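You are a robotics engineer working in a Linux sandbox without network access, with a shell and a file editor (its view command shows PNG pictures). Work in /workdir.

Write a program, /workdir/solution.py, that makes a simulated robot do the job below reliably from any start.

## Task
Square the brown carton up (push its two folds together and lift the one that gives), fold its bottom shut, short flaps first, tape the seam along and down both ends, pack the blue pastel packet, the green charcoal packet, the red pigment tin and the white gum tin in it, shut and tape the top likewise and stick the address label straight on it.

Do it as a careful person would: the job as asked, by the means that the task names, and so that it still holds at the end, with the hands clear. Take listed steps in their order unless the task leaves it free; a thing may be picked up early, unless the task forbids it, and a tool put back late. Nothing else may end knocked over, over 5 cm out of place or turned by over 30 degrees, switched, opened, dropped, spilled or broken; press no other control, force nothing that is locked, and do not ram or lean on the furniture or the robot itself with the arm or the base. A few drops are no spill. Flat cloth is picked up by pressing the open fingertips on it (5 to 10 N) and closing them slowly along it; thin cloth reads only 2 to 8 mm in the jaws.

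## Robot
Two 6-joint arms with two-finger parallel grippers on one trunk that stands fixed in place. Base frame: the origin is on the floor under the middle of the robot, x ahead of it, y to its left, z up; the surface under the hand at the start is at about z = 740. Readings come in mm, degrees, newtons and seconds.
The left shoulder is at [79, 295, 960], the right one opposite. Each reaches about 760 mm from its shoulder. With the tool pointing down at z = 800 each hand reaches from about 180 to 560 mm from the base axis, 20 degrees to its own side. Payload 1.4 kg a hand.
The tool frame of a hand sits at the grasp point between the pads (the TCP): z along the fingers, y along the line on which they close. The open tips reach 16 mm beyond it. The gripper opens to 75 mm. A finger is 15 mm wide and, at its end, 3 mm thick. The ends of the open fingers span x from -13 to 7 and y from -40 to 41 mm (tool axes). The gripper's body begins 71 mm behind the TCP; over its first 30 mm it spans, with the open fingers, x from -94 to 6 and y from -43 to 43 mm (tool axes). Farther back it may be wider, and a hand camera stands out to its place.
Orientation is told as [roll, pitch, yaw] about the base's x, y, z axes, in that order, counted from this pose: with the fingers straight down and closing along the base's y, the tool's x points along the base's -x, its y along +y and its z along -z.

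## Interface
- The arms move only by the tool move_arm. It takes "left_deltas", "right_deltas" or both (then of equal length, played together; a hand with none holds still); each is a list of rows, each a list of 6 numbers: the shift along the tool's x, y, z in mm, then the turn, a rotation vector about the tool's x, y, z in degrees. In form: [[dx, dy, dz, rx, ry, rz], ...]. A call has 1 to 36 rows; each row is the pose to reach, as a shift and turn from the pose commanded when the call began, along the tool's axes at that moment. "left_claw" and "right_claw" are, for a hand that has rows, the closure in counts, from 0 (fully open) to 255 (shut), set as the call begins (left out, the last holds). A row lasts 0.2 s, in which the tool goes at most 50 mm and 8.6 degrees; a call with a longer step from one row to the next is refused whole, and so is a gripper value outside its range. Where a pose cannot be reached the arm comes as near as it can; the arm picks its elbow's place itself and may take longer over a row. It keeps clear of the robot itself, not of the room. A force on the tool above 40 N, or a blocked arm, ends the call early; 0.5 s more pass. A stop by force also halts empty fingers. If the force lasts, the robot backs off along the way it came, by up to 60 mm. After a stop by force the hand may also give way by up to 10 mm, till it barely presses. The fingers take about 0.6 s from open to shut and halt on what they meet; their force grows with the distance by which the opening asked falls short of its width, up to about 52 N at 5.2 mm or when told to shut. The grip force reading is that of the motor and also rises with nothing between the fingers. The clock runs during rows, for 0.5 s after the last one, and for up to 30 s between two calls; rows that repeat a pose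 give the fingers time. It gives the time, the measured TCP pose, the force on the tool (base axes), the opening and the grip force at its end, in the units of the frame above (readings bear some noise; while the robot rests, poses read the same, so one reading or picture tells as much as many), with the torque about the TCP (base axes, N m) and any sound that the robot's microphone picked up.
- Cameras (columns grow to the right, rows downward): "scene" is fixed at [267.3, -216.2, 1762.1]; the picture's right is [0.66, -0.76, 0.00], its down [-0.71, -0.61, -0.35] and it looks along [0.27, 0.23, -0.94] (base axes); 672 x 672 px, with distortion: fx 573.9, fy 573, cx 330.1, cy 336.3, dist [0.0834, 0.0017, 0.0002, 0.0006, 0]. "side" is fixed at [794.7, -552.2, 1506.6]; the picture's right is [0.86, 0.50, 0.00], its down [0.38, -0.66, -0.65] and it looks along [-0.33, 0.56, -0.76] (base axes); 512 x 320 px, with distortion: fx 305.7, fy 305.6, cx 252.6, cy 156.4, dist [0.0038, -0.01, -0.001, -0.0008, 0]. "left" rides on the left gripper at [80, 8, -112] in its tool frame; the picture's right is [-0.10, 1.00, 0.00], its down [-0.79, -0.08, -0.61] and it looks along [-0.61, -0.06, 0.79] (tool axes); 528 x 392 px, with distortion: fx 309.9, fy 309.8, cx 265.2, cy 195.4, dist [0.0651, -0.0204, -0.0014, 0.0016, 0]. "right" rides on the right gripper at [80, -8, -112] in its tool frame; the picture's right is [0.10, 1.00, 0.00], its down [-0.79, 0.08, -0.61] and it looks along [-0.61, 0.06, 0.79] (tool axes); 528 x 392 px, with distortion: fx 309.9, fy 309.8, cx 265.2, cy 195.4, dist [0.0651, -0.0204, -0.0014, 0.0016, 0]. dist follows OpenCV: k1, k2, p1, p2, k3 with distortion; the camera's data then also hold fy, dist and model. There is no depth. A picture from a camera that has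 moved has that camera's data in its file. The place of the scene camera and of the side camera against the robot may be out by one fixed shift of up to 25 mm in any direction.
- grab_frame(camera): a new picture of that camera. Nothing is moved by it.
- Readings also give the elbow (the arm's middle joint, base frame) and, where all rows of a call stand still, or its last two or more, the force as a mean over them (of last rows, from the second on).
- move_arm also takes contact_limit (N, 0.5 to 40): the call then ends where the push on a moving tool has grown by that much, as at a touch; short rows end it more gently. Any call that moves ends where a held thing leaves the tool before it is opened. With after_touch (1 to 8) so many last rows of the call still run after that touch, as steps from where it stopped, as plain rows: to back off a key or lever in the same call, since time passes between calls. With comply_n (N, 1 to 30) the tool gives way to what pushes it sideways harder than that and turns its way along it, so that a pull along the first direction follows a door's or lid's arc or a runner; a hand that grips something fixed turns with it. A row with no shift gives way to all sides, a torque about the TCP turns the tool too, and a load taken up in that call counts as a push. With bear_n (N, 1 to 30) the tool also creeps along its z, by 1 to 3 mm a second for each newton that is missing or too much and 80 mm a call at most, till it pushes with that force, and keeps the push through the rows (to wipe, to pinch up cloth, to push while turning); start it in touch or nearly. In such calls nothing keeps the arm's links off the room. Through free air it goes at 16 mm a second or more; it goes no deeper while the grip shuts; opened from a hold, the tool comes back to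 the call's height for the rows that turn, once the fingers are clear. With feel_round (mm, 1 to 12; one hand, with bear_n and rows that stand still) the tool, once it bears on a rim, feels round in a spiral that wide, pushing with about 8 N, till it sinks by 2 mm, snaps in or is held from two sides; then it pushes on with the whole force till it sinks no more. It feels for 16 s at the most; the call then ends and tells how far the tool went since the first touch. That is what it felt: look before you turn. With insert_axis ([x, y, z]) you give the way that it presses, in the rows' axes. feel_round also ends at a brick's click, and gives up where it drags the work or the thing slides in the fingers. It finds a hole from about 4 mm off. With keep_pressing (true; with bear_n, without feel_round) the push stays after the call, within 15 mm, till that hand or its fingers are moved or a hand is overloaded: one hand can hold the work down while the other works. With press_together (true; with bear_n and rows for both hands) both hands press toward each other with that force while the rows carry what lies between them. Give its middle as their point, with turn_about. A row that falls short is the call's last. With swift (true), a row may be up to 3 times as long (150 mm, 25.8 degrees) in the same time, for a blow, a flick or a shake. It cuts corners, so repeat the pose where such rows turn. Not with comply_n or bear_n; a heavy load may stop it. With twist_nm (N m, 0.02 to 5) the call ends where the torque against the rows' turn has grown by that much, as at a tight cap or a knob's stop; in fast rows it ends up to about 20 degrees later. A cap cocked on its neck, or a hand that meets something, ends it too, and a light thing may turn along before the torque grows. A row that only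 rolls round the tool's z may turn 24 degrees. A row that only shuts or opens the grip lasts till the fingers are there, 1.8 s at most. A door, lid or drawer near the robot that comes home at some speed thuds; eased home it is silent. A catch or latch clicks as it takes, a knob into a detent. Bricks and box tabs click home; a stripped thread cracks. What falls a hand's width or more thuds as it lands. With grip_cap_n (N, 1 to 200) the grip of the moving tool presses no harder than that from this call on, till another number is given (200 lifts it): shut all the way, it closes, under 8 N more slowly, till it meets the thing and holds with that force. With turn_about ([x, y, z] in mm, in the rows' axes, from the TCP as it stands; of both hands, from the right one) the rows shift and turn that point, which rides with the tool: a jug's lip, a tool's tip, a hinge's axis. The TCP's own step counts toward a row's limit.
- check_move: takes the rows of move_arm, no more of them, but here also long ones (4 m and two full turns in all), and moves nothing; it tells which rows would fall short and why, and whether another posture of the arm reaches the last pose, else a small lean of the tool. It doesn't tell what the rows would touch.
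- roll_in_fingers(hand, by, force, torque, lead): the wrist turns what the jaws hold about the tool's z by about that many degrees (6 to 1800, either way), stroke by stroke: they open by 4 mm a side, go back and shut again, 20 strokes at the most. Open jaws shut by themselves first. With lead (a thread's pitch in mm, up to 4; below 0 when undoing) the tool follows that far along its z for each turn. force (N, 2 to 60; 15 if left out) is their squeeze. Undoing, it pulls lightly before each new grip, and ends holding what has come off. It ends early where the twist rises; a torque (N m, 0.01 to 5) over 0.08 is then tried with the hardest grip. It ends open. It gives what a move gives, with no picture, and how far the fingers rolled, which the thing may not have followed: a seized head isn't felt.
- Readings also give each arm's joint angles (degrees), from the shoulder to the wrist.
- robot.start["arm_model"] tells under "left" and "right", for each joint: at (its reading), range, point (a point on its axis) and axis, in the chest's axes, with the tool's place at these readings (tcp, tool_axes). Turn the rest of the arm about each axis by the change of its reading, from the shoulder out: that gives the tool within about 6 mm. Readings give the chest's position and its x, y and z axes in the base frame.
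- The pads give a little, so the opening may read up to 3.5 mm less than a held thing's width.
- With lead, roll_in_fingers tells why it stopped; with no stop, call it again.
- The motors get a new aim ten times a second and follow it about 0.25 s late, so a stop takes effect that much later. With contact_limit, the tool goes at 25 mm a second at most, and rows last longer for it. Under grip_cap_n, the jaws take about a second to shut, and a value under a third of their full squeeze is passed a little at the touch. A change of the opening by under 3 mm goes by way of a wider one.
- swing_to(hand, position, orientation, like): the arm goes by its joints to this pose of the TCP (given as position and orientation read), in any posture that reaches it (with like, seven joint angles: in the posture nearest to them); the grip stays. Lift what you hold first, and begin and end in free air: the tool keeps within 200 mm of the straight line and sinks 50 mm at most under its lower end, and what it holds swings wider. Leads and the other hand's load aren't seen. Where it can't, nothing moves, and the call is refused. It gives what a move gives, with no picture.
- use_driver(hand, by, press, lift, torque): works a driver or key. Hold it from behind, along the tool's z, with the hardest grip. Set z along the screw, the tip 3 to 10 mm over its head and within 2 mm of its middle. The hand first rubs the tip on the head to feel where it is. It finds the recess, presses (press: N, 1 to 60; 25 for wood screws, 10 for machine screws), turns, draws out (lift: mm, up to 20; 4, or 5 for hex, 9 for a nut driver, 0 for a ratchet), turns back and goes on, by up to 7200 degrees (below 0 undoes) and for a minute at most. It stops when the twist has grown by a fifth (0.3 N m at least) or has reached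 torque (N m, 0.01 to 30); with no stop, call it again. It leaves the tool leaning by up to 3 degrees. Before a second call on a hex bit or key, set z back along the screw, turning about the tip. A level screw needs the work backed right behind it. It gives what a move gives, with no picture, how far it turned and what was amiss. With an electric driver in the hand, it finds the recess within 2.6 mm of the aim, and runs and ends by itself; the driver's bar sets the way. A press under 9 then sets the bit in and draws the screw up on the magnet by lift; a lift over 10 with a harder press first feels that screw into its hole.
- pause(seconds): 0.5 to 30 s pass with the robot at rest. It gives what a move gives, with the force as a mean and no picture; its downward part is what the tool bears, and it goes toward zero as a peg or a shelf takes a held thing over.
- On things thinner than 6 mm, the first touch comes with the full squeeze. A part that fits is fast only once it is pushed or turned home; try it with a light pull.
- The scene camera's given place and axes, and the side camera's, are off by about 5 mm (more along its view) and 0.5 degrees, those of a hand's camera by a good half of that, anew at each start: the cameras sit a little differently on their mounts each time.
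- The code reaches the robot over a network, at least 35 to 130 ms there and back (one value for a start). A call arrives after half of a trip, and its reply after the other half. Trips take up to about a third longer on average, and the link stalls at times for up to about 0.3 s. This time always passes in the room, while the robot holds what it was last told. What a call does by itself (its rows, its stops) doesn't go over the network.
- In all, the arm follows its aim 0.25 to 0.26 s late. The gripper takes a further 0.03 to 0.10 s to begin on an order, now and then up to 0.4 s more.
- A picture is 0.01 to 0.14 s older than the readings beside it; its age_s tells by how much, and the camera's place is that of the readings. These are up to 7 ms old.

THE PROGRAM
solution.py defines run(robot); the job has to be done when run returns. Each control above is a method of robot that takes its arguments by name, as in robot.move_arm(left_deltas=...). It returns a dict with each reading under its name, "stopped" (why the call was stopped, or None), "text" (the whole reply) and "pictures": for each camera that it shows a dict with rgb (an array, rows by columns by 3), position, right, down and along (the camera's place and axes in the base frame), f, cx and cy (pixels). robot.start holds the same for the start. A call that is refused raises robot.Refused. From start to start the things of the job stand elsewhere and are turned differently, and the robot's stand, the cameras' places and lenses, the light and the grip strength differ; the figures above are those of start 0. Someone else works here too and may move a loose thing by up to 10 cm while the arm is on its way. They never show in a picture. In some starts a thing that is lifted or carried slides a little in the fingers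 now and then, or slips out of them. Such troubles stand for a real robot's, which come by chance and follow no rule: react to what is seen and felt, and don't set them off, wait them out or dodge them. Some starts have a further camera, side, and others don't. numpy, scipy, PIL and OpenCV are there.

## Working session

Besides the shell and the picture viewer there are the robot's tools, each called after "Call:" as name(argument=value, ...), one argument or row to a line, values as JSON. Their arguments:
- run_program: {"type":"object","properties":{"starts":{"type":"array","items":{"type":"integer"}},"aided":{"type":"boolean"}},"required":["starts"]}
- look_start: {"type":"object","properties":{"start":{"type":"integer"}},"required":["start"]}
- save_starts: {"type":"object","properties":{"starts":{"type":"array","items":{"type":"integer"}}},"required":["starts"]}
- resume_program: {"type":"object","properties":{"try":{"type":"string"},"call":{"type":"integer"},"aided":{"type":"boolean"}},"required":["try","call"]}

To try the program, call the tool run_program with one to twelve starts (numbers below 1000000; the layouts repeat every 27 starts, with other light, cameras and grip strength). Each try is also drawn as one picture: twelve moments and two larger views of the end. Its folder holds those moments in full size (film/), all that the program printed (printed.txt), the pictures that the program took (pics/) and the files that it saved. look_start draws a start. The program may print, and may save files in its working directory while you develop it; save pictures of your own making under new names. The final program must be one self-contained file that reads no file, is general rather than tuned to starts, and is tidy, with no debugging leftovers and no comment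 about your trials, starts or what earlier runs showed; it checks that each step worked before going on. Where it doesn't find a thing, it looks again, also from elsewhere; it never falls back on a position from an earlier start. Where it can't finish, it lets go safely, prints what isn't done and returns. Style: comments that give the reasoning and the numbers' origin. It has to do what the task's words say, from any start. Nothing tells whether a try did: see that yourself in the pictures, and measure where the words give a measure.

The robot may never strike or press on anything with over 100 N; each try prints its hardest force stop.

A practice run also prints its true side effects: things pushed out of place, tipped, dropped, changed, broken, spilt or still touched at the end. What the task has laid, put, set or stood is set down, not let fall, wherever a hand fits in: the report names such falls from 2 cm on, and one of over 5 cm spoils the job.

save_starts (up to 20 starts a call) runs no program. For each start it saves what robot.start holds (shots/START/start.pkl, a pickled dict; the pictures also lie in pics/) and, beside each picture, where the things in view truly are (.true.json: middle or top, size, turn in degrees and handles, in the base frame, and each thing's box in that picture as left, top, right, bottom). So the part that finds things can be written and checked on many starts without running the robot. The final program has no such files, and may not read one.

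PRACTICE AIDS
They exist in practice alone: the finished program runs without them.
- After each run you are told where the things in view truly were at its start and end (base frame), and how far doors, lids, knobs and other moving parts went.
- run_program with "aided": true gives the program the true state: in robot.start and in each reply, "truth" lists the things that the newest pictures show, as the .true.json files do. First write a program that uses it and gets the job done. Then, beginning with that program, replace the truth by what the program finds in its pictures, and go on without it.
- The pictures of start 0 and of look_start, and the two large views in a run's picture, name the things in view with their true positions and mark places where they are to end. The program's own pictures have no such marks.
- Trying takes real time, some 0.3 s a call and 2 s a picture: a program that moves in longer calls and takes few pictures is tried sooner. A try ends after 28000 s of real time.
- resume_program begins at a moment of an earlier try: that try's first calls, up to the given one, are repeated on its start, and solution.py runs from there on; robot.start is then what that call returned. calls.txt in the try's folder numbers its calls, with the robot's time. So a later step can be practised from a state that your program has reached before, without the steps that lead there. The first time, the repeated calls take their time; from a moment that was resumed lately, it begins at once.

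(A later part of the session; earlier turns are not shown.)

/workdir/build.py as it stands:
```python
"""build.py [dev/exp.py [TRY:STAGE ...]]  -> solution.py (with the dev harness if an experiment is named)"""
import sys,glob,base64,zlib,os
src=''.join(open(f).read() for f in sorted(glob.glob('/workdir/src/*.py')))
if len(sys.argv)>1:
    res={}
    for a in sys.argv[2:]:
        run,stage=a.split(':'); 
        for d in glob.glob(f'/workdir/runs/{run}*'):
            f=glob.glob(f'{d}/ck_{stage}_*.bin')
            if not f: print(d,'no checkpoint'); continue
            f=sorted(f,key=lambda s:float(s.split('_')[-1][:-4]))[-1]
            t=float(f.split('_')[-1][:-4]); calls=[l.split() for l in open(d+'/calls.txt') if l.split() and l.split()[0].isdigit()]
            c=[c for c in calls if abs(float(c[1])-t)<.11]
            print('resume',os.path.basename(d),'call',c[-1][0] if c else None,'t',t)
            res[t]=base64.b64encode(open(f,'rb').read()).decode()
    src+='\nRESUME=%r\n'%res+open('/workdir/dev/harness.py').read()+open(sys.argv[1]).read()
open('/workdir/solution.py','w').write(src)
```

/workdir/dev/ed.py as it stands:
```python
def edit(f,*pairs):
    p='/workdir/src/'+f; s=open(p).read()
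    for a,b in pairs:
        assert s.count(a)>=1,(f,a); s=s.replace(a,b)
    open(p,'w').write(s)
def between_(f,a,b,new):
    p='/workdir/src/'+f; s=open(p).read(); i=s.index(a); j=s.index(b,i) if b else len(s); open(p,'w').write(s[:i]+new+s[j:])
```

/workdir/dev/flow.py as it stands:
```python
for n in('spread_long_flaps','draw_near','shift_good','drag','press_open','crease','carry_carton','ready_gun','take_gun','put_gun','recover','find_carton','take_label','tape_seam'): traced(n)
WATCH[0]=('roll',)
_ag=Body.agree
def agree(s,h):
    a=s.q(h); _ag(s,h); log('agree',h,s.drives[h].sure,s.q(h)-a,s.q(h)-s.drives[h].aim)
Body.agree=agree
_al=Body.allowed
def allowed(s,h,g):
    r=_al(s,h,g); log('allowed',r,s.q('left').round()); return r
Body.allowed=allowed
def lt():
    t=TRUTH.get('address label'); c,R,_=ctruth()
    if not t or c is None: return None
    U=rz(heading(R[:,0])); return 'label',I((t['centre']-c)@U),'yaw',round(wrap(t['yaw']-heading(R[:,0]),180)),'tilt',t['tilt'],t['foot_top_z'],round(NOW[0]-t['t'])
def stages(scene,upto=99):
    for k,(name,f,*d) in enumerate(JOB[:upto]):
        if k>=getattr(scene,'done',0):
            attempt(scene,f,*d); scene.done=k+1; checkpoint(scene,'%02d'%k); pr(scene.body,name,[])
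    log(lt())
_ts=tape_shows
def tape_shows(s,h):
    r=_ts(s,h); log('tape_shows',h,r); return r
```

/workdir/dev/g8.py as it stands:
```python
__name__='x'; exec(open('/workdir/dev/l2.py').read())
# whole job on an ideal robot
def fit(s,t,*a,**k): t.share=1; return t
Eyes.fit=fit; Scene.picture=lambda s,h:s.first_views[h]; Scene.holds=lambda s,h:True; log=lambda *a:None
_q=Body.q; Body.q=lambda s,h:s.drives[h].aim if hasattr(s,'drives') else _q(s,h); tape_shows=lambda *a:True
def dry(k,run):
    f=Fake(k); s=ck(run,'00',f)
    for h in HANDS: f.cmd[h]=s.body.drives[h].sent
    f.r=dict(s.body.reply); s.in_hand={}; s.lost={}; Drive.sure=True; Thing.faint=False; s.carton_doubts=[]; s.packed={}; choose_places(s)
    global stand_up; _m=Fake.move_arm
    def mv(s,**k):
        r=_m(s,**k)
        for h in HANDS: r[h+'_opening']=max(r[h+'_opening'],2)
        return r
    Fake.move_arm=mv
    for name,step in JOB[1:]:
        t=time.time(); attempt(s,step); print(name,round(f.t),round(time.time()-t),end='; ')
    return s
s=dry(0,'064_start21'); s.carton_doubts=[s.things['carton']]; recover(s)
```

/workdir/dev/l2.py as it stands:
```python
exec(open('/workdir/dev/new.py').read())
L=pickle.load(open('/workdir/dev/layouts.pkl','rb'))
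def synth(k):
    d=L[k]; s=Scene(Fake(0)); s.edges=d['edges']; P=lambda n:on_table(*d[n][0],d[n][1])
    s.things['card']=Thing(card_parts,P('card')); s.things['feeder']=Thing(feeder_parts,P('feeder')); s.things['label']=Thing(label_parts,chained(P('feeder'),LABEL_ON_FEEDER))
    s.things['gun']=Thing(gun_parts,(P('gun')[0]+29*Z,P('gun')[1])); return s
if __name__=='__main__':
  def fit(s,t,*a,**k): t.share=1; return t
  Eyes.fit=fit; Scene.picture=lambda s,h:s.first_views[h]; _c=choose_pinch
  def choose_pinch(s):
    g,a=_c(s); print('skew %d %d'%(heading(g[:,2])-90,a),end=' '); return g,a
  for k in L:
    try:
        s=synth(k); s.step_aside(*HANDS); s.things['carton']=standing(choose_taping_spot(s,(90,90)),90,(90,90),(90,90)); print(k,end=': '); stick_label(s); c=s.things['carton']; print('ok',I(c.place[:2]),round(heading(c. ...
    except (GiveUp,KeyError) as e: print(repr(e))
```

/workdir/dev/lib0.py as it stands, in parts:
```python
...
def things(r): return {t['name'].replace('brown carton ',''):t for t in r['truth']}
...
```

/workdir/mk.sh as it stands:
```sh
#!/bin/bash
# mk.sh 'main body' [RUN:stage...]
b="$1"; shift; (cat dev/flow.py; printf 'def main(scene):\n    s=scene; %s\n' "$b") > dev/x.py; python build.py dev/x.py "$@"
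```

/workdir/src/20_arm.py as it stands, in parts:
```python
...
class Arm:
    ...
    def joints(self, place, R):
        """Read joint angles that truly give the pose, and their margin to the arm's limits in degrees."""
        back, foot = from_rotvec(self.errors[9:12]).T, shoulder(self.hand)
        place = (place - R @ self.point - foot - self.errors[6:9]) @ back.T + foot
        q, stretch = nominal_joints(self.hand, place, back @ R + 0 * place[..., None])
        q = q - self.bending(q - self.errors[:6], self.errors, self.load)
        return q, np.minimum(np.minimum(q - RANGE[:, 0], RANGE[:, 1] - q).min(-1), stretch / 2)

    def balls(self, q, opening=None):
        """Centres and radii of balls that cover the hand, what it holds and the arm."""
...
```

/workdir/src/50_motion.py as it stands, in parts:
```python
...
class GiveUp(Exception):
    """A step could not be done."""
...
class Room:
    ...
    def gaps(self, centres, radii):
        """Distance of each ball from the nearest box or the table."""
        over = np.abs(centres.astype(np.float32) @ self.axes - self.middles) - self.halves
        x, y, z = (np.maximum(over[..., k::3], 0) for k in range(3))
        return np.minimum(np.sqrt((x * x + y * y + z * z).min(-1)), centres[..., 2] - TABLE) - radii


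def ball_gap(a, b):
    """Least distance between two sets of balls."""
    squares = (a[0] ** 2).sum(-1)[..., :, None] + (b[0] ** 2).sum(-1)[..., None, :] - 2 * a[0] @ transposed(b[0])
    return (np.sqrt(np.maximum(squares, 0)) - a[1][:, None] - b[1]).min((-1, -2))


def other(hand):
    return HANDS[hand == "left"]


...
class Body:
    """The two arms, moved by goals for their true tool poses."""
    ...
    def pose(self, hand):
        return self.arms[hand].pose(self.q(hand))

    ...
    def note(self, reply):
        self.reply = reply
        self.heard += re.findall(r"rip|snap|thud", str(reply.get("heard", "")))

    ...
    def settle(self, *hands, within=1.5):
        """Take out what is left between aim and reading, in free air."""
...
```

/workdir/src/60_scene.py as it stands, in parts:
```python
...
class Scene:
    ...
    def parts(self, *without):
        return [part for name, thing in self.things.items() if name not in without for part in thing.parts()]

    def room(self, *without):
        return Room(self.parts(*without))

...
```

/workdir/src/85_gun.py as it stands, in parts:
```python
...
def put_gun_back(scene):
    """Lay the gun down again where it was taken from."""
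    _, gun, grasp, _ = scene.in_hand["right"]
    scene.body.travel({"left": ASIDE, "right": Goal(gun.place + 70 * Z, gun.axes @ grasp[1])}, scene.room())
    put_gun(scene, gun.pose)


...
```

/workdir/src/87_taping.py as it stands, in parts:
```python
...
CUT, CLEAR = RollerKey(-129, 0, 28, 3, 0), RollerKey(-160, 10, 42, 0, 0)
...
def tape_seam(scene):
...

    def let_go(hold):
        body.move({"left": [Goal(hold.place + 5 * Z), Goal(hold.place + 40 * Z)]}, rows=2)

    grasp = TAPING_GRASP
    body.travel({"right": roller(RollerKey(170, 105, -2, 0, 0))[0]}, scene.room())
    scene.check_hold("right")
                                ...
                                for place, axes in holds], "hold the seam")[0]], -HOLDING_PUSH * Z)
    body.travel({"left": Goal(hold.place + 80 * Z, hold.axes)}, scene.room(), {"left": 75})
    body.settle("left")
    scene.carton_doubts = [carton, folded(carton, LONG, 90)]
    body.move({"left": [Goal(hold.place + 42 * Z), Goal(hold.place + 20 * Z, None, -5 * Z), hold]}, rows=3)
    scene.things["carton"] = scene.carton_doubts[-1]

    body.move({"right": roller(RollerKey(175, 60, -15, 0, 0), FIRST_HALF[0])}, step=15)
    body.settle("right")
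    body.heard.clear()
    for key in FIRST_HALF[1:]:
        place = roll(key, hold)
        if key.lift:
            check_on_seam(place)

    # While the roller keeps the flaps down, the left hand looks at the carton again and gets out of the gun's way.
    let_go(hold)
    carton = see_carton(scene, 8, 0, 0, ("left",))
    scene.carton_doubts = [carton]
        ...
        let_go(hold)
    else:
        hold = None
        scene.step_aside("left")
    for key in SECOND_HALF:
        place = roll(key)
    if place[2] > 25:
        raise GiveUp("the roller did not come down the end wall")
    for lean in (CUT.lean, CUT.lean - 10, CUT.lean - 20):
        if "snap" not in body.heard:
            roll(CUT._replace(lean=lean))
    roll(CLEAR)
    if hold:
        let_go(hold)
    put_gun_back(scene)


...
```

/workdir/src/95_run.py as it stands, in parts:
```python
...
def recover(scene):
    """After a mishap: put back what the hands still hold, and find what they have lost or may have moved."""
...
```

```bash
cd /workdir && cat > /tmp/e.py <<'E'
exec(open('/workdir/dev/ed.py').read())
edit('87_taping.py',
('''    body.settle("right")
    body.heard.clear()
''','''    body.heard.clear()
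'''),
('''    for lean in (CUT.lean, CUT.lean - 10, CUT.lean - 20):
        if "snap" not in body.heard:
''','''    # The tape rips as it comes off the roll, and snaps as it parts.
    broken = "snap" in body.heard
    for lean in (CUT.lean, CUT.lean - 10, CUT.lean - 20):
        if body.heard[-1:] != ["snap"]:
'''),
('''        let_go(hold)
    put_gun_back(scene)
''','''        let_go(hold)
    put_gun_back(scene)
    if broken:
        raise GiveUp("the tape broke on the way")
'''))
edit('50_motion.py',('r"rip|snap|thud"','"rip|snap"'))
E
grep -n "thud\|heard" src/*.py; python /tmp/e.py; sed -i 's/for name,step in JOB\[1:\]:/for name,step,*d in JOB[1:]:/; s/attempt(s,step);/attempt(s,step,*d);/' dev/g8.py; python dev/g8.py 2>&1 | tail -5 | cut -c1-900; cat src/85_gun.py
```

```text
src/50_motion.py:177:        self.heard = []
src/50_motion.py:196:        self.heard += re.findall(r"rip|snap|thud", str(reply.get("heard", "")))
src/87_taping.py:131:    body.heard.clear()
src/87_taping.py:157:        if "snap" not in body.heard:
    t=time.time(); attempt(s,step,*d); print(name,round(f.t),round(time.time()-t),end='; ')
                   ~~~~~~~^^^^^^^^^^^
  File "/workdir/src/95_run.py", line 58, in attempt
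    raise GiveUp(mishap) from None
x.GiveUp: no free way for the left and right hand


# ---------------------------------------------------------------- handling the tape gun

# The gun's weight and its centre of gravity, and balls that cover its handle, roll and nose.
GUN_LOAD = 3.9, vec(-130, 48, 0)
GUN_BALLS = vec(*[(x, 33.5, 0, 19) for x in (-280, -250, -220)],
                *[(-107 + 36 * c, 60.5 + 36 * s, z, 20) for c, s in zip(*cs(np.arange(0, 360, 45))) for z in (-8, 8)],
                *[(x, y, z, 15) for x, y in ((0, 0), (-25, 15), (-50, 10)) for z in (-14, 14)])
HANDLE, GUN_JAWS = 21, 62
# Poses of the fingertips on the handle, as near to the roll as they fit.  The wrist can only hold the gun nose down
# with the camera toward the nose; where the gun is kept, it can mostly only take it the other way round.
TAPING_GRASP = vec(-190, 33.5, -18.5), about(1, -8) @ np.diag([1.0, -1, -1])
SHIFTING_GRASPS = [(vec(-200 - max(0, 22 - lean), 33.5, -18), about(1, -lean) @ DOWN) for lean in range(0, 56, 5)]


def holding_gun(arm, grasp):
    """The arm with the gun in its fingers; from now on its goals are those of the roller."""
    place, axes = inverse(grasp)
    own = place + TIP, axes
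    arm.point, arm.opening = own[0], HANDLE
    arm.load = GUN_LOAD[0], carried(own, GUN_LOAD[1])[0]
    arm.held = np.c_[carried(own, GUN_BALLS[:, :3]), GUN_BALLS[:, 3]]
    return arm


def gun_ease(scene, poses, grasp):
    """How well the empty right hand comes down to a grasp of the gun, lying at each of the poses."""
    places, axes = chained(poses, grasp)
    return np.min([ease(scene.body.arms["right"], places + up * Z, axes, scene.room("gun"), GUN_JAWS) for up in (0, 70)], 0)


def take_gun(scene, grasp):
    body = scene.body
    place, axes = chained(scene.things["gun"].pose, grasp)
    body.travel({"right": Goal(place + 70 * Z, axes)}, scene.room(), {"right": GUN_JAWS})
    place, axes = scene.hover("gun", "right", grasp, 70)
    body.move({"right": Goal(place + 45 * Z, axes)}, rows=2)
    body.settle("right")
    body.move({"right": Goal(place)}, step=9)
    body.grip("right", 0, rows=5, grip_cap_n=200)
    gun = scene.things.pop("gun")
    scene.gun_home, scene.in_hand["right"] = scene.gun_home or gun.pose, Held("gun", gun, grasp, HANDLE)
    holding_gun(body.arms["right"], grasp)
    body.move({"right": Goal(gun.place + 14 * Z)}, step=5)
    scene.check_hold("right")


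def put_gun(scene, pose):
    """Lower the gun from just above a pose on the table, and let it go."""
    body, axes = scene.body, pose[1] @ scene.in_hand["right"].grasp[1]
    body.move({"right": Goal(pose[0] + 14 * Z, axes)}, step=12)
    body.settle("right")
    body.move({"right": Goal(pose[0], axes)}, step=5)
    scene.check_hold("right")
    body.arms["right"].empty()
    body.move({"right": body.aim("right")}, rows=3)
    body.grip("right", GUN_JAWS)
    scene.things[scene.in_hand.pop("right").name] = Thing(gun_parts, pose)
    body.move({"right": Goal(body.aim("right").place + 70 * Z)}, step=14)
    scene.confirm("gun", "right")


def put_gun_back(scene):
    """Lay the gun down again where it was taken from."""
    _, gun, grasp, _ = scene.in_hand["right"]
    scene.body.travel({"left": ASIDE, "right": Goal(gun.place + 70 * Z, gun.axes @ grasp[1])}, scene.room())
    put_gun(scene, gun.pose)


def shift_gun(scene, poses, merit):
    """Move the gun, barely clear of the table, to the best of the poses that one grasp serves."""
    here = scene.things["gun"].pose
    scores = [merit + gun_ease(scene, poses, grasp) + gun_ease(scene, (here[0][None], here[1][None]), grasp)
              for grasp in SHIFTING_GRASPS]
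    g, k = best_of(scores, "move the gun")
    grasp, pose = SHIFTING_GRASPS[g], (poses[0][k], poses[1][k])
    take_gun(scene, grasp)
    scene.body.carry_low("right", Goal(pose[0], pose[1] @ grasp[1]), scene.room("gun"))
    put_gun(scene, pose)


def ready_gun(scene):
    """Lay the gun beside the carton's way, turned so that it can be taken for taping."""
    middles, axes = on_table(*grid(np.arange(240, 600, 12.0), np.arange(-660, -300, 12.0), np.arange(0, 100, 6.0)))
    poses = middles - axes @ GUN_LOAD[1] + GUN_HEIGHT * Z, axes
    centres, radii = carried(poses, GUN_BALLS[:, :3]), GUN_BALLS[:, 3]
    from_things = (free_plan([corners_of(part) for part in scene.parts("gun")])(centres) - radii).min(-1)
    from_zones = (free_plan(carton_zones(scene))(centres) - radii).min(-1)
    # The handle may stick out over the table's edge.
    spare = np.min([(from_things - 20) / 20, (from_zones - 30) / 90, (middles[:, 0] - scene.edges[0] - 60) / 30], 0)
    able = np.flatnonzero(spare > 0)
    merit = 2 * spare[able].clip(max=1) + 2 * gun_ease(scene, (poses[0][able], axes[able]), TAPING_GRASP)
    merit -= norm(poses[0][able] - scene.things["gun"].place) / 400
    best = np.argsort(-merit)[:300]
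    shift_gun(scene, (poses[0][able[best]], axes[able[best]]), merit[best])


def fetch_gun(scene):
    """Take the gun in the grasp for taping, and lift it."""
    for _ in range(3):
        place, axes = scene.things["gun"].pose
        if gun_ease(scene, (place[None], axes[None]), TAPING_GRASP)[0] > -0.7:
            take_gun(scene, TAPING_GRASP)
            return scene.body.move({"right": Goal(scene.in_hand["right"].thing.place + 70 * Z)}, step=12)
        ready_gun(scene)
    raise GiveUp("the gun could not be laid ready")


def held_gun_parts(pads, slip):
    """The gun in the taping grasp with the TCP at a pose, after it has slid and turned between the pads."""
    pose = chained(stepped(pads, slip), inverse(chained(TAPING_GRASP, (-TIP, np.eye(3)))))
    return gun_parts(pose, ()) + gun_underside_parts(pose, ())


def true_grasp(scene):
    """How the gun sits in the fingers, as the left camera shows it: its weight may have turned it between the pads."""
    arm, views = scene.body.arms["right"], []
    pads = arm.chain(scene.body.q("right"))[:2]
    gun = Thing(held_gun_parts, pads, np.zeros(6))
    points = carried(gun.parts()[0].pose, vec((10, 0, 0), (-50, 0, 0), (-107, 110, 0), (-160, 40, 0), (-220, 33, 0)))
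    for count in range(5):
        views.append(scene.look("left", points, distances=(260, 400), unlike=views))
        if count:
            found = scene.eyes.fit(gun, views, np.r_[np.zeros(6), 6, 2, 4, 2, 8, 1.5])
            # The fingers hide much of it; the more views there are, the less likely is a chance fit.
            if found.share > 0.53 - 0.03 * count:
                return chained(inverse(found.parts()[0].pose), chained(pads, (TIP, np.eye(3))))
    raise GiveUp("the gun was not seen in the fingers")
```

```bash
cd /workdir && cat dev/g8.py | head -30; python dev/g8.py 2>&1 | head -20 | cut -c1-700
```

```text
__name__='x'; exec(open('/workdir/dev/l2.py').read())
# whole job on an ideal robot
def fit(s,t,*a,**k): t.share=1; return t
Eyes.fit=fit; Scene.picture=lambda s,h:s.first_views[h]; Scene.holds=lambda s,h:True; log=lambda *a:None
_q=Body.q; Body.q=lambda s,h:s.drives[h].aim if hasattr(s,'drives') else _q(s,h); tape_shows=lambda *a:True
def dry(k,run):
    f=Fake(k); s=ck(run,'00',f)
    for h in HANDS: f.cmd[h]=s.body.drives[h].sent
    f.r=dict(s.body.reply); s.in_hand={}; s.lost={}; Drive.sure=True; Thing.faint=False; s.carton_doubts=[]; s.packed={}; choose_places(s)
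    global stand_up; _m=Fake.move_arm
    def mv(s,**k):
        r=_m(s,**k)
        for h in HANDS: r[h+'_opening']=max(r[h+'_opening'],2)
        return r
    Fake.move_arm=mv
    for name,step,*d in JOB[1:]:
        t=time.time(); attempt(s,step,*d); print(name,round(f.t),round(time.time()-t),end='; ')
    return s
s=dry(0,'064_start21'); s.carton_doubts=[s.things['carton']]; recover(s)
clear the table 75 4; square the carton up 124 2; stand the carton up 148 1; fold the short bottom flaps 193 8; fold the long bottom flaps 244 4; tape the bottom 366 4; turn the carton over 438 3; pack the blue packet 467 0; pack the green packet 497 0; no free way for the left hand; trying again
no free way for the left and right hand; trying again
no free way for the left and right hand; trying again
no free way for the left and right hand; trying again
Traceback (most recent call last):
  File "/workdir/dev/g8.py", line 19, in <module>
    s=dry(0,'064_start21'); s.carton_doubts=[s.things['carton']]; recover(s)
  File "/workdir/dev/g8.py", line 17, in dry
    t=time.time(); attempt(s,step,*d); print(name,round(f.t),round(time.time()-t),end='; ')
                   ~~~~~~~^^^^^^^^^^^
  File "/workdir/src/95_run.py", line 58, in attempt
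    raise GiveUp(mishap) from None
x.GiveUp: no free way for the left and right hand
```

```bash
cd /workdir && cat > dev/t28.py <<'E'
src=open('/workdir/dev/g8.py').read().replace("s=dry(0,'064_start21'); s.carton_doubts=[s.things['carton']]; recover(s)","")
exec(src)
_t=Body.travel
def travel(s,targets,room,*a,**k):
    try: return _t(s,targets,room,*a,**k)
    except GiveUp as e:
        print(e,[f.name for f in traceback.extract_stack()][-4:])
        for h,t in targets.items():
            q=s.arms[h].joints(*t[:2])[0] if isinstance(t,Goal) else t
            b=s.arms[h].balls(q); b0=s.arms[h].balls(s.drives[h].aim); ob=s.arms[other(h)].balls(s.drives[other(h)].aim)
            print(h,q,s.arms[h].pose(q)[0],'room',room.gaps(*b).min(),room.gaps(*b).argmin(),'arm',ball_gap(b,ob),'| from',s.arms[h].pose(s.drives[h].aim)[0],room.gaps(*b0).min(),room.gaps(*b0).argmin(),ball_gap(b0,ob))
        sys.exit()
Body.travel=travel
dry(0,'064_start21')
E
python dev/t28.py | cut -c1-400
```

```text
clear the table 75 3; square the carton up 124 2; stand the carton up 148 1; fold the short bottom flaps 193 7; fold the long bottom flaps 244 4; tape the bottom 366 3; turn the carton over 438 3; pack the blue packet 467 0; pack the green packet 497 0; no free way for the left hand ['park', 'draw_near', 'drag', 'travel']
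left [ 45.86  52.8   78.77  63.99 130.8  -64.93] [444.43 116.35 827.  ] room -4.0 9 arm 338.62242745860965 | from [359.     4.97 982.01] 51.16365432739258 2 293.0175379062247
right [-50. -12.  95.  55.  90.   0.] [ 260.65 -560.83 1078.62] room 141.16981506347656 47 arm 293.0175379062247 | from [ 260.65 -560.83 1078.62] 141.16981506347656 47 293.0175379062247
```

```bash
cd /workdir && sed -i 's/tape_shows=lambda \*a:True/tape_shows=check_room=lambda *a:True/' dev/g8.py && python dev/g8.py 2>&1 | tail -5 | cut -c1-900; ./mk.sh "stages(s)"
```

```text
clear the table 72 3; square the carton up 122 2; stand the carton up 145 1; fold the short bottom flaps 191 8; fold the long bottom flaps 241 4; tape the bottom 363 3; turn the carton over 434 3; pack the blue packet 460 0; pack the green packet 491 0; pack the red tin 518 0; pack the white tin 542 0; fold the short top flaps 607 8; fold the long top flaps 655 3; tape the top 759 2; put the gun back 776 0; lay the label on 895 2; press the label on 948 0; 
```

Call:
run_program(
  starts=[41,42,43,45,46,47,48,49,50,54,55,59],
  aided=true,
)

```text
start 41: the program ran to its end; ended at 1523 s after 857 calls; force stops 0; side effects: none; picture: runs/081_start41/film.png
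truly, at the start (base frame, mm): brown carton middle [493.0, -124.0, 742.0], turned -90.0 degrees; blue pastel packet middle [410.0, 220.0, 752.0], turned 149.0 degrees; brown carton inside top [448.0, -124.0, 828.0], turned -90.0 degrees; green charcoal packet middle [308.0, 154.0, 751.0], turned 74.0 degrees; red pigment tin middle [573.0, 207.0, 761.0], turned 168.0 degrees; white gum tin middle [539.0, 49.0, 758.0], turned -38.0 degrees; address label middle [620.0, 105.0, 815.0], turned -90.0 degrees; brown carton left bottom flap middle [403.0, -89.0, 749.0], turned to 0.0 degrees (shut 90.0, open 0.0); brown carton front bottom flap middle [399.0, -124.0, 742.0], turned to 0.0 degrees (shut 90.0, open 0.0); brown carton back bottom flap middle [400.0, -294.0, 752.0], turned to 0.0 degrees (shut 90.0, open 0.0); brown carton left wall middle [493.0, -89.0, 749.0], turned to 2.0 degrees (shut 90.0, open 0.0); brown carton right bottom flap middle [404.0, -329.0, 745.0], turned to -0.0 degrees (shut 90.0, open 0.0); brown carton back wall middle [494.0, -294.0, 752.0], turned to 178.0 degrees (shut 90.0, open 0.0); brown carton left top flap middle [583.0, -88.0, 749.0], turned to 0.0 degrees (shut 90.0, open 0.0); brown carton front top flap middle [587.0, -123.0, 742.0], turned to 0.0 degrees (shut 90.0, open 0.0); label feeder middle [646.0, 105.0, 777.0], turned -90.0 degrees
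truly, at the end (base frame, mm): brown carton middle [535.0, -103.0, 792.0], turned -41.0 degrees; blue pastel packet middle [509.0, -157.0, 758.0], turned 142.0 degrees; brown carton inside top [479.0, -169.0, 748.0], turned -41.0 degrees; green charcoal packet middle [463.0, -203.0, 758.0], turned 140.0 degrees; white gum tin middle [458.0, -198.0, 787.0], turned -79.0 degrees; address label middle [457.0, -199.0, 845.0], turned -130.0 degrees; brown carton back top flap middle [454.0, -205.0, 843.0], turned to 90.1 degrees (shut 90.0, open 0.0); brown carton back wall middle [426.0, -238.0, 792.0], turned to 91.8 degrees (shut 90.0, open 0.0); brown carton right top flap middle [540.0, -223.0, 831.0], turned to 101.6 degrees (shut 90.0, open 0.0); brown carton left top flap middle [421.0, -118.0, 833.0], turned to 98.5 degrees (shut 90.0, open 0.0); brown carton front top flap middle [507.0, -135.0, 843.0], turned to 90.3 degrees (shut 90.0, open 0.0); brown carton right wall middle [573.0, -249.0, 792.0], turned to 88.2 degrees (shut 90.0, open 0.0); brown carton back bottom flap middle [454.0, -205.0, 742.0], turned to 90.0 degrees (shut 90.0, open 0.0); red tape gun middle [474.0, -537.0, 769.0], turned 9.0 degrees; brown carton left wall middle [388.0, -91.0, 792.0], turned to 88.2 degrees (shut 90.0, open 0.0); brown carton left bottom flap middle [421.0, -118.0, 745.0], turned to 89.7 degrees (shut 90.0, open 0.0)
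truly, parts that move: brown carton left bottom flap turns from 90 (shut) to 0 (open) degrees: 0 at the start, 0 to 163.3 on the way, 89.7 at the end; brown carton front bottom flap turns from 90 (shut) to 0 (open) degrees: 0 at the start, -7.9 to 90.5 on the way, 90 at the end; brown carton back bottom flap turns from 90 (shut) to 0 (open) degrees: 0 at the start, -29.9 to 90.6 on the way, 90 at the end; brown carton left wall turns from 90 (shut) to 0 (open) degrees: 2 at the start, 2 to 135 on the way, 88.2 at the end; brown carton right bottom flap turns from 90 (shut) to 0 (open) degrees: -0 at the start, -0 to 165.5 on the way, 89.7 at the end; brown carton back wall turns from 90 (shut) to 0 (open) degrees: 178 at the start, 45 to 178 on the way, 91.8 at the end; brown carton left top flap turns from 90 (shut) to 0 (open) degrees: 0 at the start, 0 to 163.8 on the way, 98.5 at the end; brown carton front top flap turns from 90 (shut) to 0 (open) degrees: 0 at the start, -5.8 to 90.5 on the way, 90.3 at the end
a flap sprang back; trying again
the tape broke on the way; trying again

start 42: the program ran to its end; ended at 1395 s after 761 calls; force stops 0; side effects: none; picture: runs/081_start42/film.png
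truly, at the start (base frame, mm): brown carton middle [503.0, -73.0, 742.0], turned -83.0 degrees; blue pastel packet middle [523.0, 331.0, 752.0], turned 20.0 degrees; brown carton inside top [459.0, -78.0, 828.0], turned -83.0 degrees; green charcoal packet middle [421.0, 214.0, 751.0], turned -87.0 degrees; red pigment tin middle [560.0, 113.0, 761.0], turned 32.0 degrees; white gum tin middle [489.0, 229.0, 758.0], turned 30.0 degrees; address label middle [680.0, 152.0, 815.0], turned -95.0 degrees; brown carton front bottom flap middle [410.0, -84.0, 742.0], turned to 0.0 degrees (shut 90.0, open 0.0); brown carton left bottom flap middle [410.0, -49.0, 749.0], turned to 0.0 degrees (shut 90.0, open 0.0); brown carton back bottom flap middle [430.0, -253.0, 752.0], turned to 0.0 degrees (shut 90.0, open 0.0); brown carton left wall middle [499.0, -38.0, 749.0], turned to 2.0 degrees (shut 90.0, open 0.0); brown carton right bottom flap middle [438.0, -287.0, 745.0], turned to -0.0 degrees (shut 90.0, open 0.0); brown carton back wall middle [523.0, -242.0, 752.0], turned to 178.0 degrees (shut 90.0, open 0.0); brown carton right wall middle [527.0, -277.0, 745.0], turned to 2.0 degrees (shut 90.0, open 0.0); brown carton left top flap middle [588.0, -28.0, 749.0], turned to 0.0 degrees (shut 90.0, open 0.0); brown carton front top flap middle [596.0, -62.0, 742.0], turned to 0.0 degrees (shut 90.0, open 0.0)
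truly, at the end (base frame, mm): brown carton middle [539.0, -33.0, 792.0], turned -42.0 degrees; blue pastel packet middle [487.0, -72.0, 758.0], turned -40.0 degrees; brown carton inside top [482.0, -97.0, 748.0], turned -42.0 degrees; green charcoal packet middle [452.0, -125.0, 758.0], turned -41.0 degrees; red pigment tin middle [511.0, -76.0, 790.0], turned 51.0 degrees; white gum tin middle [455.0, -124.0, 787.0], turned -12.0 degrees; address label middle [461.0, -123.0, 845.0], turned -131.0 degrees; brown carton back top flap middle [457.0, -134.0, 843.0], turned to 90.1 degrees (shut 90.0, open 0.0); brown carton back wall middle [428.0, -166.0, 792.0], turned to 91.9 degrees (shut 90.0, open 0.0); brown carton right top flap middle [542.0, -153.0, 833.0], turned to 97.8 degrees (shut 90.0, open 0.0); brown carton left top flap middle [425.0, -45.0, 832.0], turned to 99.9 degrees (shut 90.0, open 0.0); brown carton front top flap middle [511.0, -65.0, 843.0], turned to 90.3 degrees (shut 90.0, open 0.0); brown carton back bottom flap middle [457.0, -134.0, 742.0], turned to 90.0 degrees (shut 90.0, open 0.0); brown carton right wall middle [574.0, -181.0, 792.0], turned to 88.1 degrees (shut 90.0, open 0.0); brown carton left wall middle [393.0, -18.0, 792.0], turned to 88.1 degrees (shut 90.0, open 0.0); brown carton left bottom flap middle [426.0, -46.0, 745.0], turned to 89.7 degrees (shut 90.0, open 0.0)
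truly, parts that move: brown carton front bottom flap turns from 90 (shut) to 0 (open) degrees: 0 at the start, -3.4 to 90.5 on the way, 90 at the end; brown carton left bottom flap turns from 90 (shut) to 0 (open) degrees: 0 at the start, 0 to 163.3 on the way, 89.7 at the end; brown carton back bottom flap turns from 90 (shut) to 0 (open) degrees: 0 at the start, -22.3 to 90.6 on the way, 90 at the end; brown carton left wall turns from 90 (shut) to 0 (open) degrees: 2 at the start, 2 to 135 on the way, 88.1 at the end; brown carton right bottom flap turns from 90 (shut) to 0 (open) degrees: -0 at the start, -0 to 166.7 on the way, 89.7 at the end; brown carton back wall turns from 90 (shut) to 0 (open) degrees: 178 at the start, 45 to 178 on the way, 91.9 at the end; brown carton right wall turns from 90 (shut) to 0 (open) degrees: 2 at the start, 2 to 135 on the way, 88.1 at the end; brown carton left top flap turns from 90 (shut) to 0 (open) degrees: 0 at the start, -0.1 to 165.6 on the way, 99.9 at the end
the fingers met something on their way down to the red tin; trying again
the carton was not seen as expected; trying again

start 43: the program ran to its end; ended at 1244 s after 702 calls; force stops 0; side effects: none; picture: runs/081_start43/film.png
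truly, at the start (base frame, mm): brown carton middle [455.0, -15.0, 742.0], turned -90.0 degrees; blue pastel packet middle [415.0, 195.0, 752.0], turned -87.0 degrees; brown carton inside top [410.0, -15.0, 828.0], turned -90.0 degrees; green charcoal packet middle [352.0, 282.0, 751.0], turned -3.0 degrees; red pigment tin middle [295.0, 161.0, 761.0], turned 75.0 degrees; white gum tin middle [539.0, 209.0, 758.0], turned 145.0 degrees; address label middle [620.0, 205.0, 815.0], turned -90.0 degrees; brown carton front bottom flap middle [361.0, -15.0, 742.0], turned to 0.0 degrees (shut 90.0, open 0.0); brown carton left bottom flap middle [365.0, 20.0, 749.0], turned to 0.0 degrees (shut 90.0, open 0.0); brown carton back bottom flap middle [361.0, -185.0, 752.0], turned to 0.0 degrees (shut 90.0, open 0.0); brown carton left wall middle [455.0, 20.0, 749.0], turned to 2.0 degrees (shut 90.0, open 0.0); brown carton back wall middle [455.0, -185.0, 752.0], turned to 178.0 degrees (shut 90.0, open 0.0); brown carton left top flap middle [545.0, 20.0, 749.0], turned to 0.0 degrees (shut 90.0, open 0.0); brown carton front top flap middle [549.0, -15.0, 742.0], turned to 0.0 degrees (shut 90.0, open 0.0); brown carton back top flap middle [549.0, -185.0, 752.0], turned to 0.0 degrees (shut 90.0, open 0.0)
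truly, at the end (base frame, mm): brown carton middle [533.0, -1.0, 792.0], turned -42.0 degrees; blue pastel packet middle [503.0, -51.0, 759.0], turned 142.0 degrees; brown carton inside top [474.0, -65.0, 748.0], turned -42.0 degrees; green charcoal packet middle [466.0, -97.0, 758.0], turned -42.0 degrees; red pigment tin middle [500.0, -43.0, 792.0], turned 34.0 degrees; white gum tin middle [453.0, -93.0, 787.0], turned 102.0 degrees; address label middle [452.0, -90.0, 845.0], turned -132.0 degrees; brown carton back top flap middle [450.0, -102.0, 843.0], turned to 89.9 degrees (shut 90.0, open 0.0); brown carton back wall middle [421.0, -134.0, 792.0], turned to 92.3 degrees (shut 90.0, open 0.0); brown carton left top flap middle [419.0, -13.0, 833.0], turned to 98.6 degrees (shut 90.0, open 0.0); brown carton right top flap middle [534.0, -121.0, 834.0], turned to 96.4 degrees (shut 90.0, open 0.0); brown carton front top flap middle [504.0, -33.0, 843.0], turned to 89.7 degrees (shut 90.0, open 0.0); brown carton back bottom flap middle [450.0, -102.0, 742.0], turned to 90.0 degrees (shut 90.0, open 0.0); brown carton left wall middle [386.0, 15.0, 792.0], turned to 87.7 degrees (shut 90.0, open 0.0); brown carton right wall middle [567.0, -149.0, 792.0], turned to 87.7 degrees (shut 90.0, open 0.0); brown carton left bottom flap middle [419.0, -13.0, 745.0], turned to 89.7 degrees (shut 90.0, open 0.0)
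truly, parts that move: brown carton front bottom flap turns from 90 (shut) to 0 (open) degrees: 0 at the start, -7.1 to 90.5 on the way, 90 at the end; brown carton left bottom flap turns from 90 (shut) to 0 (open) degrees: 0 at the start, 0 to 167.3 on the way, 89.7 at the end; brown carton back bottom flap turns from 90 (shut) to 0 (open) degrees: 0 at the start, -30.5 to 90.4 on the way, 90 at the end; brown carton left wall turns from 90 (shut) to 0 (open) degrees: 2 at the start, 2 to 135 on the way, 87.7 at the end; brown carton back wall turns from 90 (shut) to 0 (open) degrees: 178 at the start, 45 to 178 on the way, 92.3 at the end; brown carton left top flap turns from 90 (shut) to 0 (open) degrees: 0 at the start, 0 to 163.2 on the way, 98.6 at the end; brown carton front top flap turns from 90 (shut) to 0 (open) degrees: 0 at the start, -4.1 to 90.5 on the way, 89.7 at the end; brown carton back top flap turns from 90 (shut) to 0 (open) degrees: 0 at the start, -9.1 to 90.4 on the way, 89.9 at the end

start 45: the program ran to its end; ended at 1387 s after 752 calls; force stops 0; side effects: none; picture: runs/081_start45/film.png
truly, at the start (base frame, mm): brown carton middle [506.0, -244.0, 742.0], turned -97.0 degrees; blue pastel packet middle [561.0, -28.0, 752.0], turned -117.0 degrees; brown carton inside top [462.0, -239.0, 828.0], turned -97.0 degrees; green charcoal packet middle [421.0, -18.0, 751.0], turned -85.0 degrees; red pigment tin middle [580.0, 130.0, 761.0], turned 151.0 degrees; white gum tin middle [501.0, 95.0, 758.0], turned 158.0 degrees; address label middle [716.0, -58.0, 815.0], turned -77.0 degrees; brown carton left bottom flap middle [421.0, -198.0, 749.0], turned to 0.0 degrees (shut 90.0, open 0.0); brown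 carton front bottom flap middle [413.0, -233.0, 742.0], turned to 0.0 degrees (shut 90.0, open 0.0); brown carton left wall middle [510.0, -209.0, 749.0], turned to 2.0 degrees (shut 90.0, open 0.0); brown carton back bottom flap middle [393.0, -402.0, 752.0], turned to 0.0 degrees (shut 90.0, open 0.0); brown carton back wall middle [487.0, -412.0, 752.0], turned to 178.0 degrees (shut 90.0, open 0.0); brown carton left top flap middle [600.0, -219.0, 749.0], turned to 0.0 degrees (shut 90.0, open 0.0); brown carton front top flap middle [599.0, -255.0, 742.0], turned to 0.0 degrees (shut 90.0, open 0.0); brown carton back top flap middle [580.0, -423.0, 752.0], turned to 0.0 degrees (shut 90.0, open 0.0)
truly, at the end (base frame, mm): brown carton middle [483.0, -259.0, 792.0], turned -73.0 degrees; blue pastel packet middle [440.0, -289.0, 758.0], turned -72.0 degrees; brown carton inside top [400.0, -284.0, 748.0], turned -73.0 degrees; green charcoal packet middle [377.0, -310.0, 758.0], turned -70.0 degrees; red pigment tin middle [431.0, -272.0, 790.0], turned 77.0 degrees; white gum tin middle [369.0, -300.0, 787.0], turned 85.0 degrees; address label middle [357.0, -297.0, 845.0], turned -165.0 degrees; brown carton left top flap middle [380.0, -211.0, 831.0], turned to 100.6 degrees (shut 90.0, open 0.0); brown carton back top flap middle [360.0, -303.0, 843.0], turned to 90.3 degrees (shut 90.0, open 0.0); brown carton front top flap middle [442.0, -271.0, 843.0], turned to 90.3 degrees (shut 90.0, open 0.0); brown carton left wall middle [366.0, -171.0, 792.0], turned to 87.7 degrees (shut 90.0, open 0.0); brown carton back wall middle [319.0, -315.0, 792.0], turned to 92.3 degrees (shut 90.0, open 0.0); brown carton right top flap middle [423.0, -364.0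, 831.0], turned to 100.5 degrees (shut 90.0, open 0.0); brown carton left bottom flap middle [380.0, -211.0, 745.0], turned to 89.7 degrees (shut 90.0, open 0.0); brown carton back bottom flap middle [360.0, -303.0, 742.0], turned to 90.0 degrees (shut 90.0, open 0.0); brown carton front bottom flap middle [442.0, -271.0, 742.0], turned to 90.0 degrees (shut 90.0, open 0.0)
truly, parts that move: brown carton left bottom flap turns from 90 (shut) to 0 (open) degrees: 0 at the start, 0 to 168.1 on the way, 89.7 at the end; brown carton front bottom flap turns from 90 (shut) to 0 (open) degrees: 0 at the start, -9.3 to 90.5 on the way, 90 at the end; brown carton left wall turns from 90 (shut) to 0 (open) degrees: 2 at the start, 2 to 135 on the way, 87.7 at the end; brown carton back bottom flap turns from 90 (shut) to 0 (open) degrees: 0 at the start, -21.9 to 90.5 on the way, 90 at the end; brown carton back wall turns from 90 (shut) to 0 (open) degrees: 178 at the start, 45 to 178 on the way, 92.3 at the end; brown carton left top flap turns from 90 (shut) to 0 (open) degrees: 0 at the start, 0 to 166.7 on the way, 100.6 at the end; brown carton front top flap turns from 90 (shut) to 0 (open) degrees: 0 at the start, -6 to 90.5 on the way, 90.3 at the end; brown carton back top flap turns from 90 (shut) to 0 (open) degrees: 0 at the start, -7.9 to 90.5 on the way, 90.3 at the end

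start 46: the program ran to its end; ended at 1349 s after 738 calls; force stops 0; side effects: none; picture: runs/081_start46/film.png
truly, at the start (base frame, mm): blue pastel packet middle [465.0, 45.0, 752.0], turned -87.0 degrees; brown carton inside top [460.0, -165.0, 828.0], turned -90.0 degrees; green charcoal packet middle [385.0, 50.0, 751.0], turned -94.0 degrees; red pigment tin middle [431.0, 172.0, 761.0], turned 148.0 degrees; white gum tin middle [341.0, -52.0, 758.0], turned 88.0 degrees; address label middle [670.0, 55.0, 815.0], turned -90.0 degrees; brown carton back bottom flap middle [411.0, -335.0, 752.0], turned to 0.0 degrees (shut 90.0, open 0.0); brown carton front bottom flap middle [411.0, -165.0, 742.0], turned to 0.0 degrees (shut 90.0, open 0.0); brown carton left bottom flap middle [415.0, -130.0, 749.0], turned to 0.0 degrees (shut 90.0, open 0.0); brown carton right bottom flap middle [415.0, -370.0, 745.0], turned to -0.0 degrees (shut 90.0, open 0.0); brown carton back wall middle [505.0, -335.0, 752.0], turned to 178.0 degrees (shut 90.0, open 0.0); brown carton left wall middle [505.0, -130.0, 749.0], turned to 2.0 degrees (shut 90.0, open 0.0); brown carton right wall middle [505.0, -370.0, 745.0], turned to 2.0 degrees (shut 90.0, open 0.0); brown carton back top flap middle [599.0, -335.0, 752.0], turned to 0.0 degrees (shut 90.0, open 0.0); brown carton front top flap middle [599.0, -165.0, 742.0], turned to 0.0 degrees (shut 90.0, open 0.0); brown carton left top flap middle [595.0, -130.0, 749.0], turned to 0.0 degrees (shut 90.0, open 0.0)
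truly, at the end (base frame, mm): brown carton middle [496.0, -160.0, 792.0], turned -51.0 degrees; blue pastel packet middle [456.0, -204.0, 759.0], turned -46.0 degrees; brown carton inside top [428.0, -215.0, 748.0], turned -51.0 degrees; green charcoal packet middle [416.0, -248.0, 758.0], turned -47.0 degrees; red pigment tin middle [455.0, -196.0, 792.0], turned 97.0 degrees; white gum tin middle [406.0, -244.0, 787.0], turned 37.0 degrees; address label middle [398.0, -237.0, 845.0], turned -141.0 degrees; brown carton back top flap middle [399.0, -248.0, 843.0], turned to 90.1 degrees (shut 90.0, open 0.0); brown carton back wall middle [365.0, -275.0, 792.0], turned to 92.3 degrees (shut 90.0, open 0.0); brown carton left top flap middle [381.0, -155.0, 829.0], turned to 103.3 degrees (shut 90.0, open 0.0); brown carton right top flap middle [479.0, -280.0, 832.0], turned to 100.0 degrees (shut 90.0, open 0.0); brown carton front top flap middle [462.0, -187.0, 843.0], turned to 90.3 degrees (shut 90.0, open 0.0); brown carton left wall middle [353.0, -123.0, 792.0], turned to 87.7 degrees (shut 90.0, open 0.0); brown carton back bottom flap middle [399.0, -248.0, 742.0], turned to 90.0 degrees (shut 90.0, open 0.0); brown carton right wall middle [507.0, -312.0, 792.0], turned to 87.7 degrees (shut 90.0, open 0.0); brown carton left bottom flap middle [382.0, -155.0, 745.0], turned to 89.7 degrees (shut 90.0, open 0.0)
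truly, parts that move: brown carton back bottom flap turns from 90 (shut) to 0 (open) degrees: 0 at the start, -30.8 to 90.5 on the way, 90 at the end; brown carton front bottom flap turns from 90 (shut) to 0 (open) degrees: 0 at the start, -6.4 to 90.5 on the way, 90 at the end; brown carton left bottom flap turns from 90 (shut) to 0 (open) degrees: 0 at the start, 0 to 166.2 on the way, 89.7 at the end; brown carton right bottom flap turns from 90 (shut) to 0 (open) degrees: -0 at the start, -0 to 164.1 on the way, 89.7 at the end; brown carton back wall turns from 90 (shut) to 0 (open) degrees: 178 at the start, 45 to 178 on the way, 92.3 at the end; brown carton left wall turns from 90 (shut) to 0 (open) degrees: 2 at the start, 2 to 135 on the way, 87.7 at the end; brown carton right wall turns from 90 (shut) to 0 (open) degrees: 2 at the start, 2 to 135 on the way, 87.7 at the end; brown carton back top flap turns from 90 (shut) to 0 (open) degrees: 0 at the start, -6.4 to 90.5 on the way, 90.1 at the end

start 47: the program ran to its end; ended at 1355 s after 738 calls; force stops 0; side effects: none; picture: runs/081_start47/film.png
truly, at the start (base frame, mm): brown carton middle [484.0, -85.0, 742.0], turned -100.0 degrees; blue pastel packet middle [449.0, 238.0, 752.0], turned 94.0 degrees; brown carton inside top [440.0, -77.0, 828.0], turned -100.0 degrees; green charcoal packet middle [341.0, 206.0, 751.0], turned -136.0 degrees; red pigment tin middle [605.0, 291.0, 761.0], turned -144.0 degrees; white gum tin middle [546.0, 99.0, 758.0], turned -123.0 degrees; address label middle [680.0, 96.0, 815.0], turned -76.0 degrees; brown carton front bottom flap middle [392.0, -68.0, 742.0], turned to 0.0 degrees (shut 90.0, open 0.0); brown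 carton left bottom flap middle [402.0, -35.0, 749.0], turned to 0.0 degrees (shut 90.0, open 0.0); brown carton back bottom flap middle [362.0, -236.0, 752.0], turned to 0.0 degrees (shut 90.0, open 0.0); brown carton left wall middle [490.0, -50.0, 749.0], turned to 2.0 degrees (shut 90.0, open 0.0); brown carton right bottom flap middle [359.0, -271.0, 745.0], turned to -0.0 degrees (shut 90.0, open 0.0); brown carton back wall middle [454.0, -252.0, 752.0], turned to 178.0 degrees (shut 90.0, open 0.0); brown carton left top flap middle [579.0, -66.0, 749.0], turned to 0.0 degrees (shut 90.0, open 0.0); brown carton front top flap middle [576.0, -102.0, 742.0], turned to 0.0 degrees (shut 90.0, open 0.0); brown carton back top flap middle [546.0, -269.0, 752.0], turned to 0.0 degrees (shut 90.0, open 0.0)
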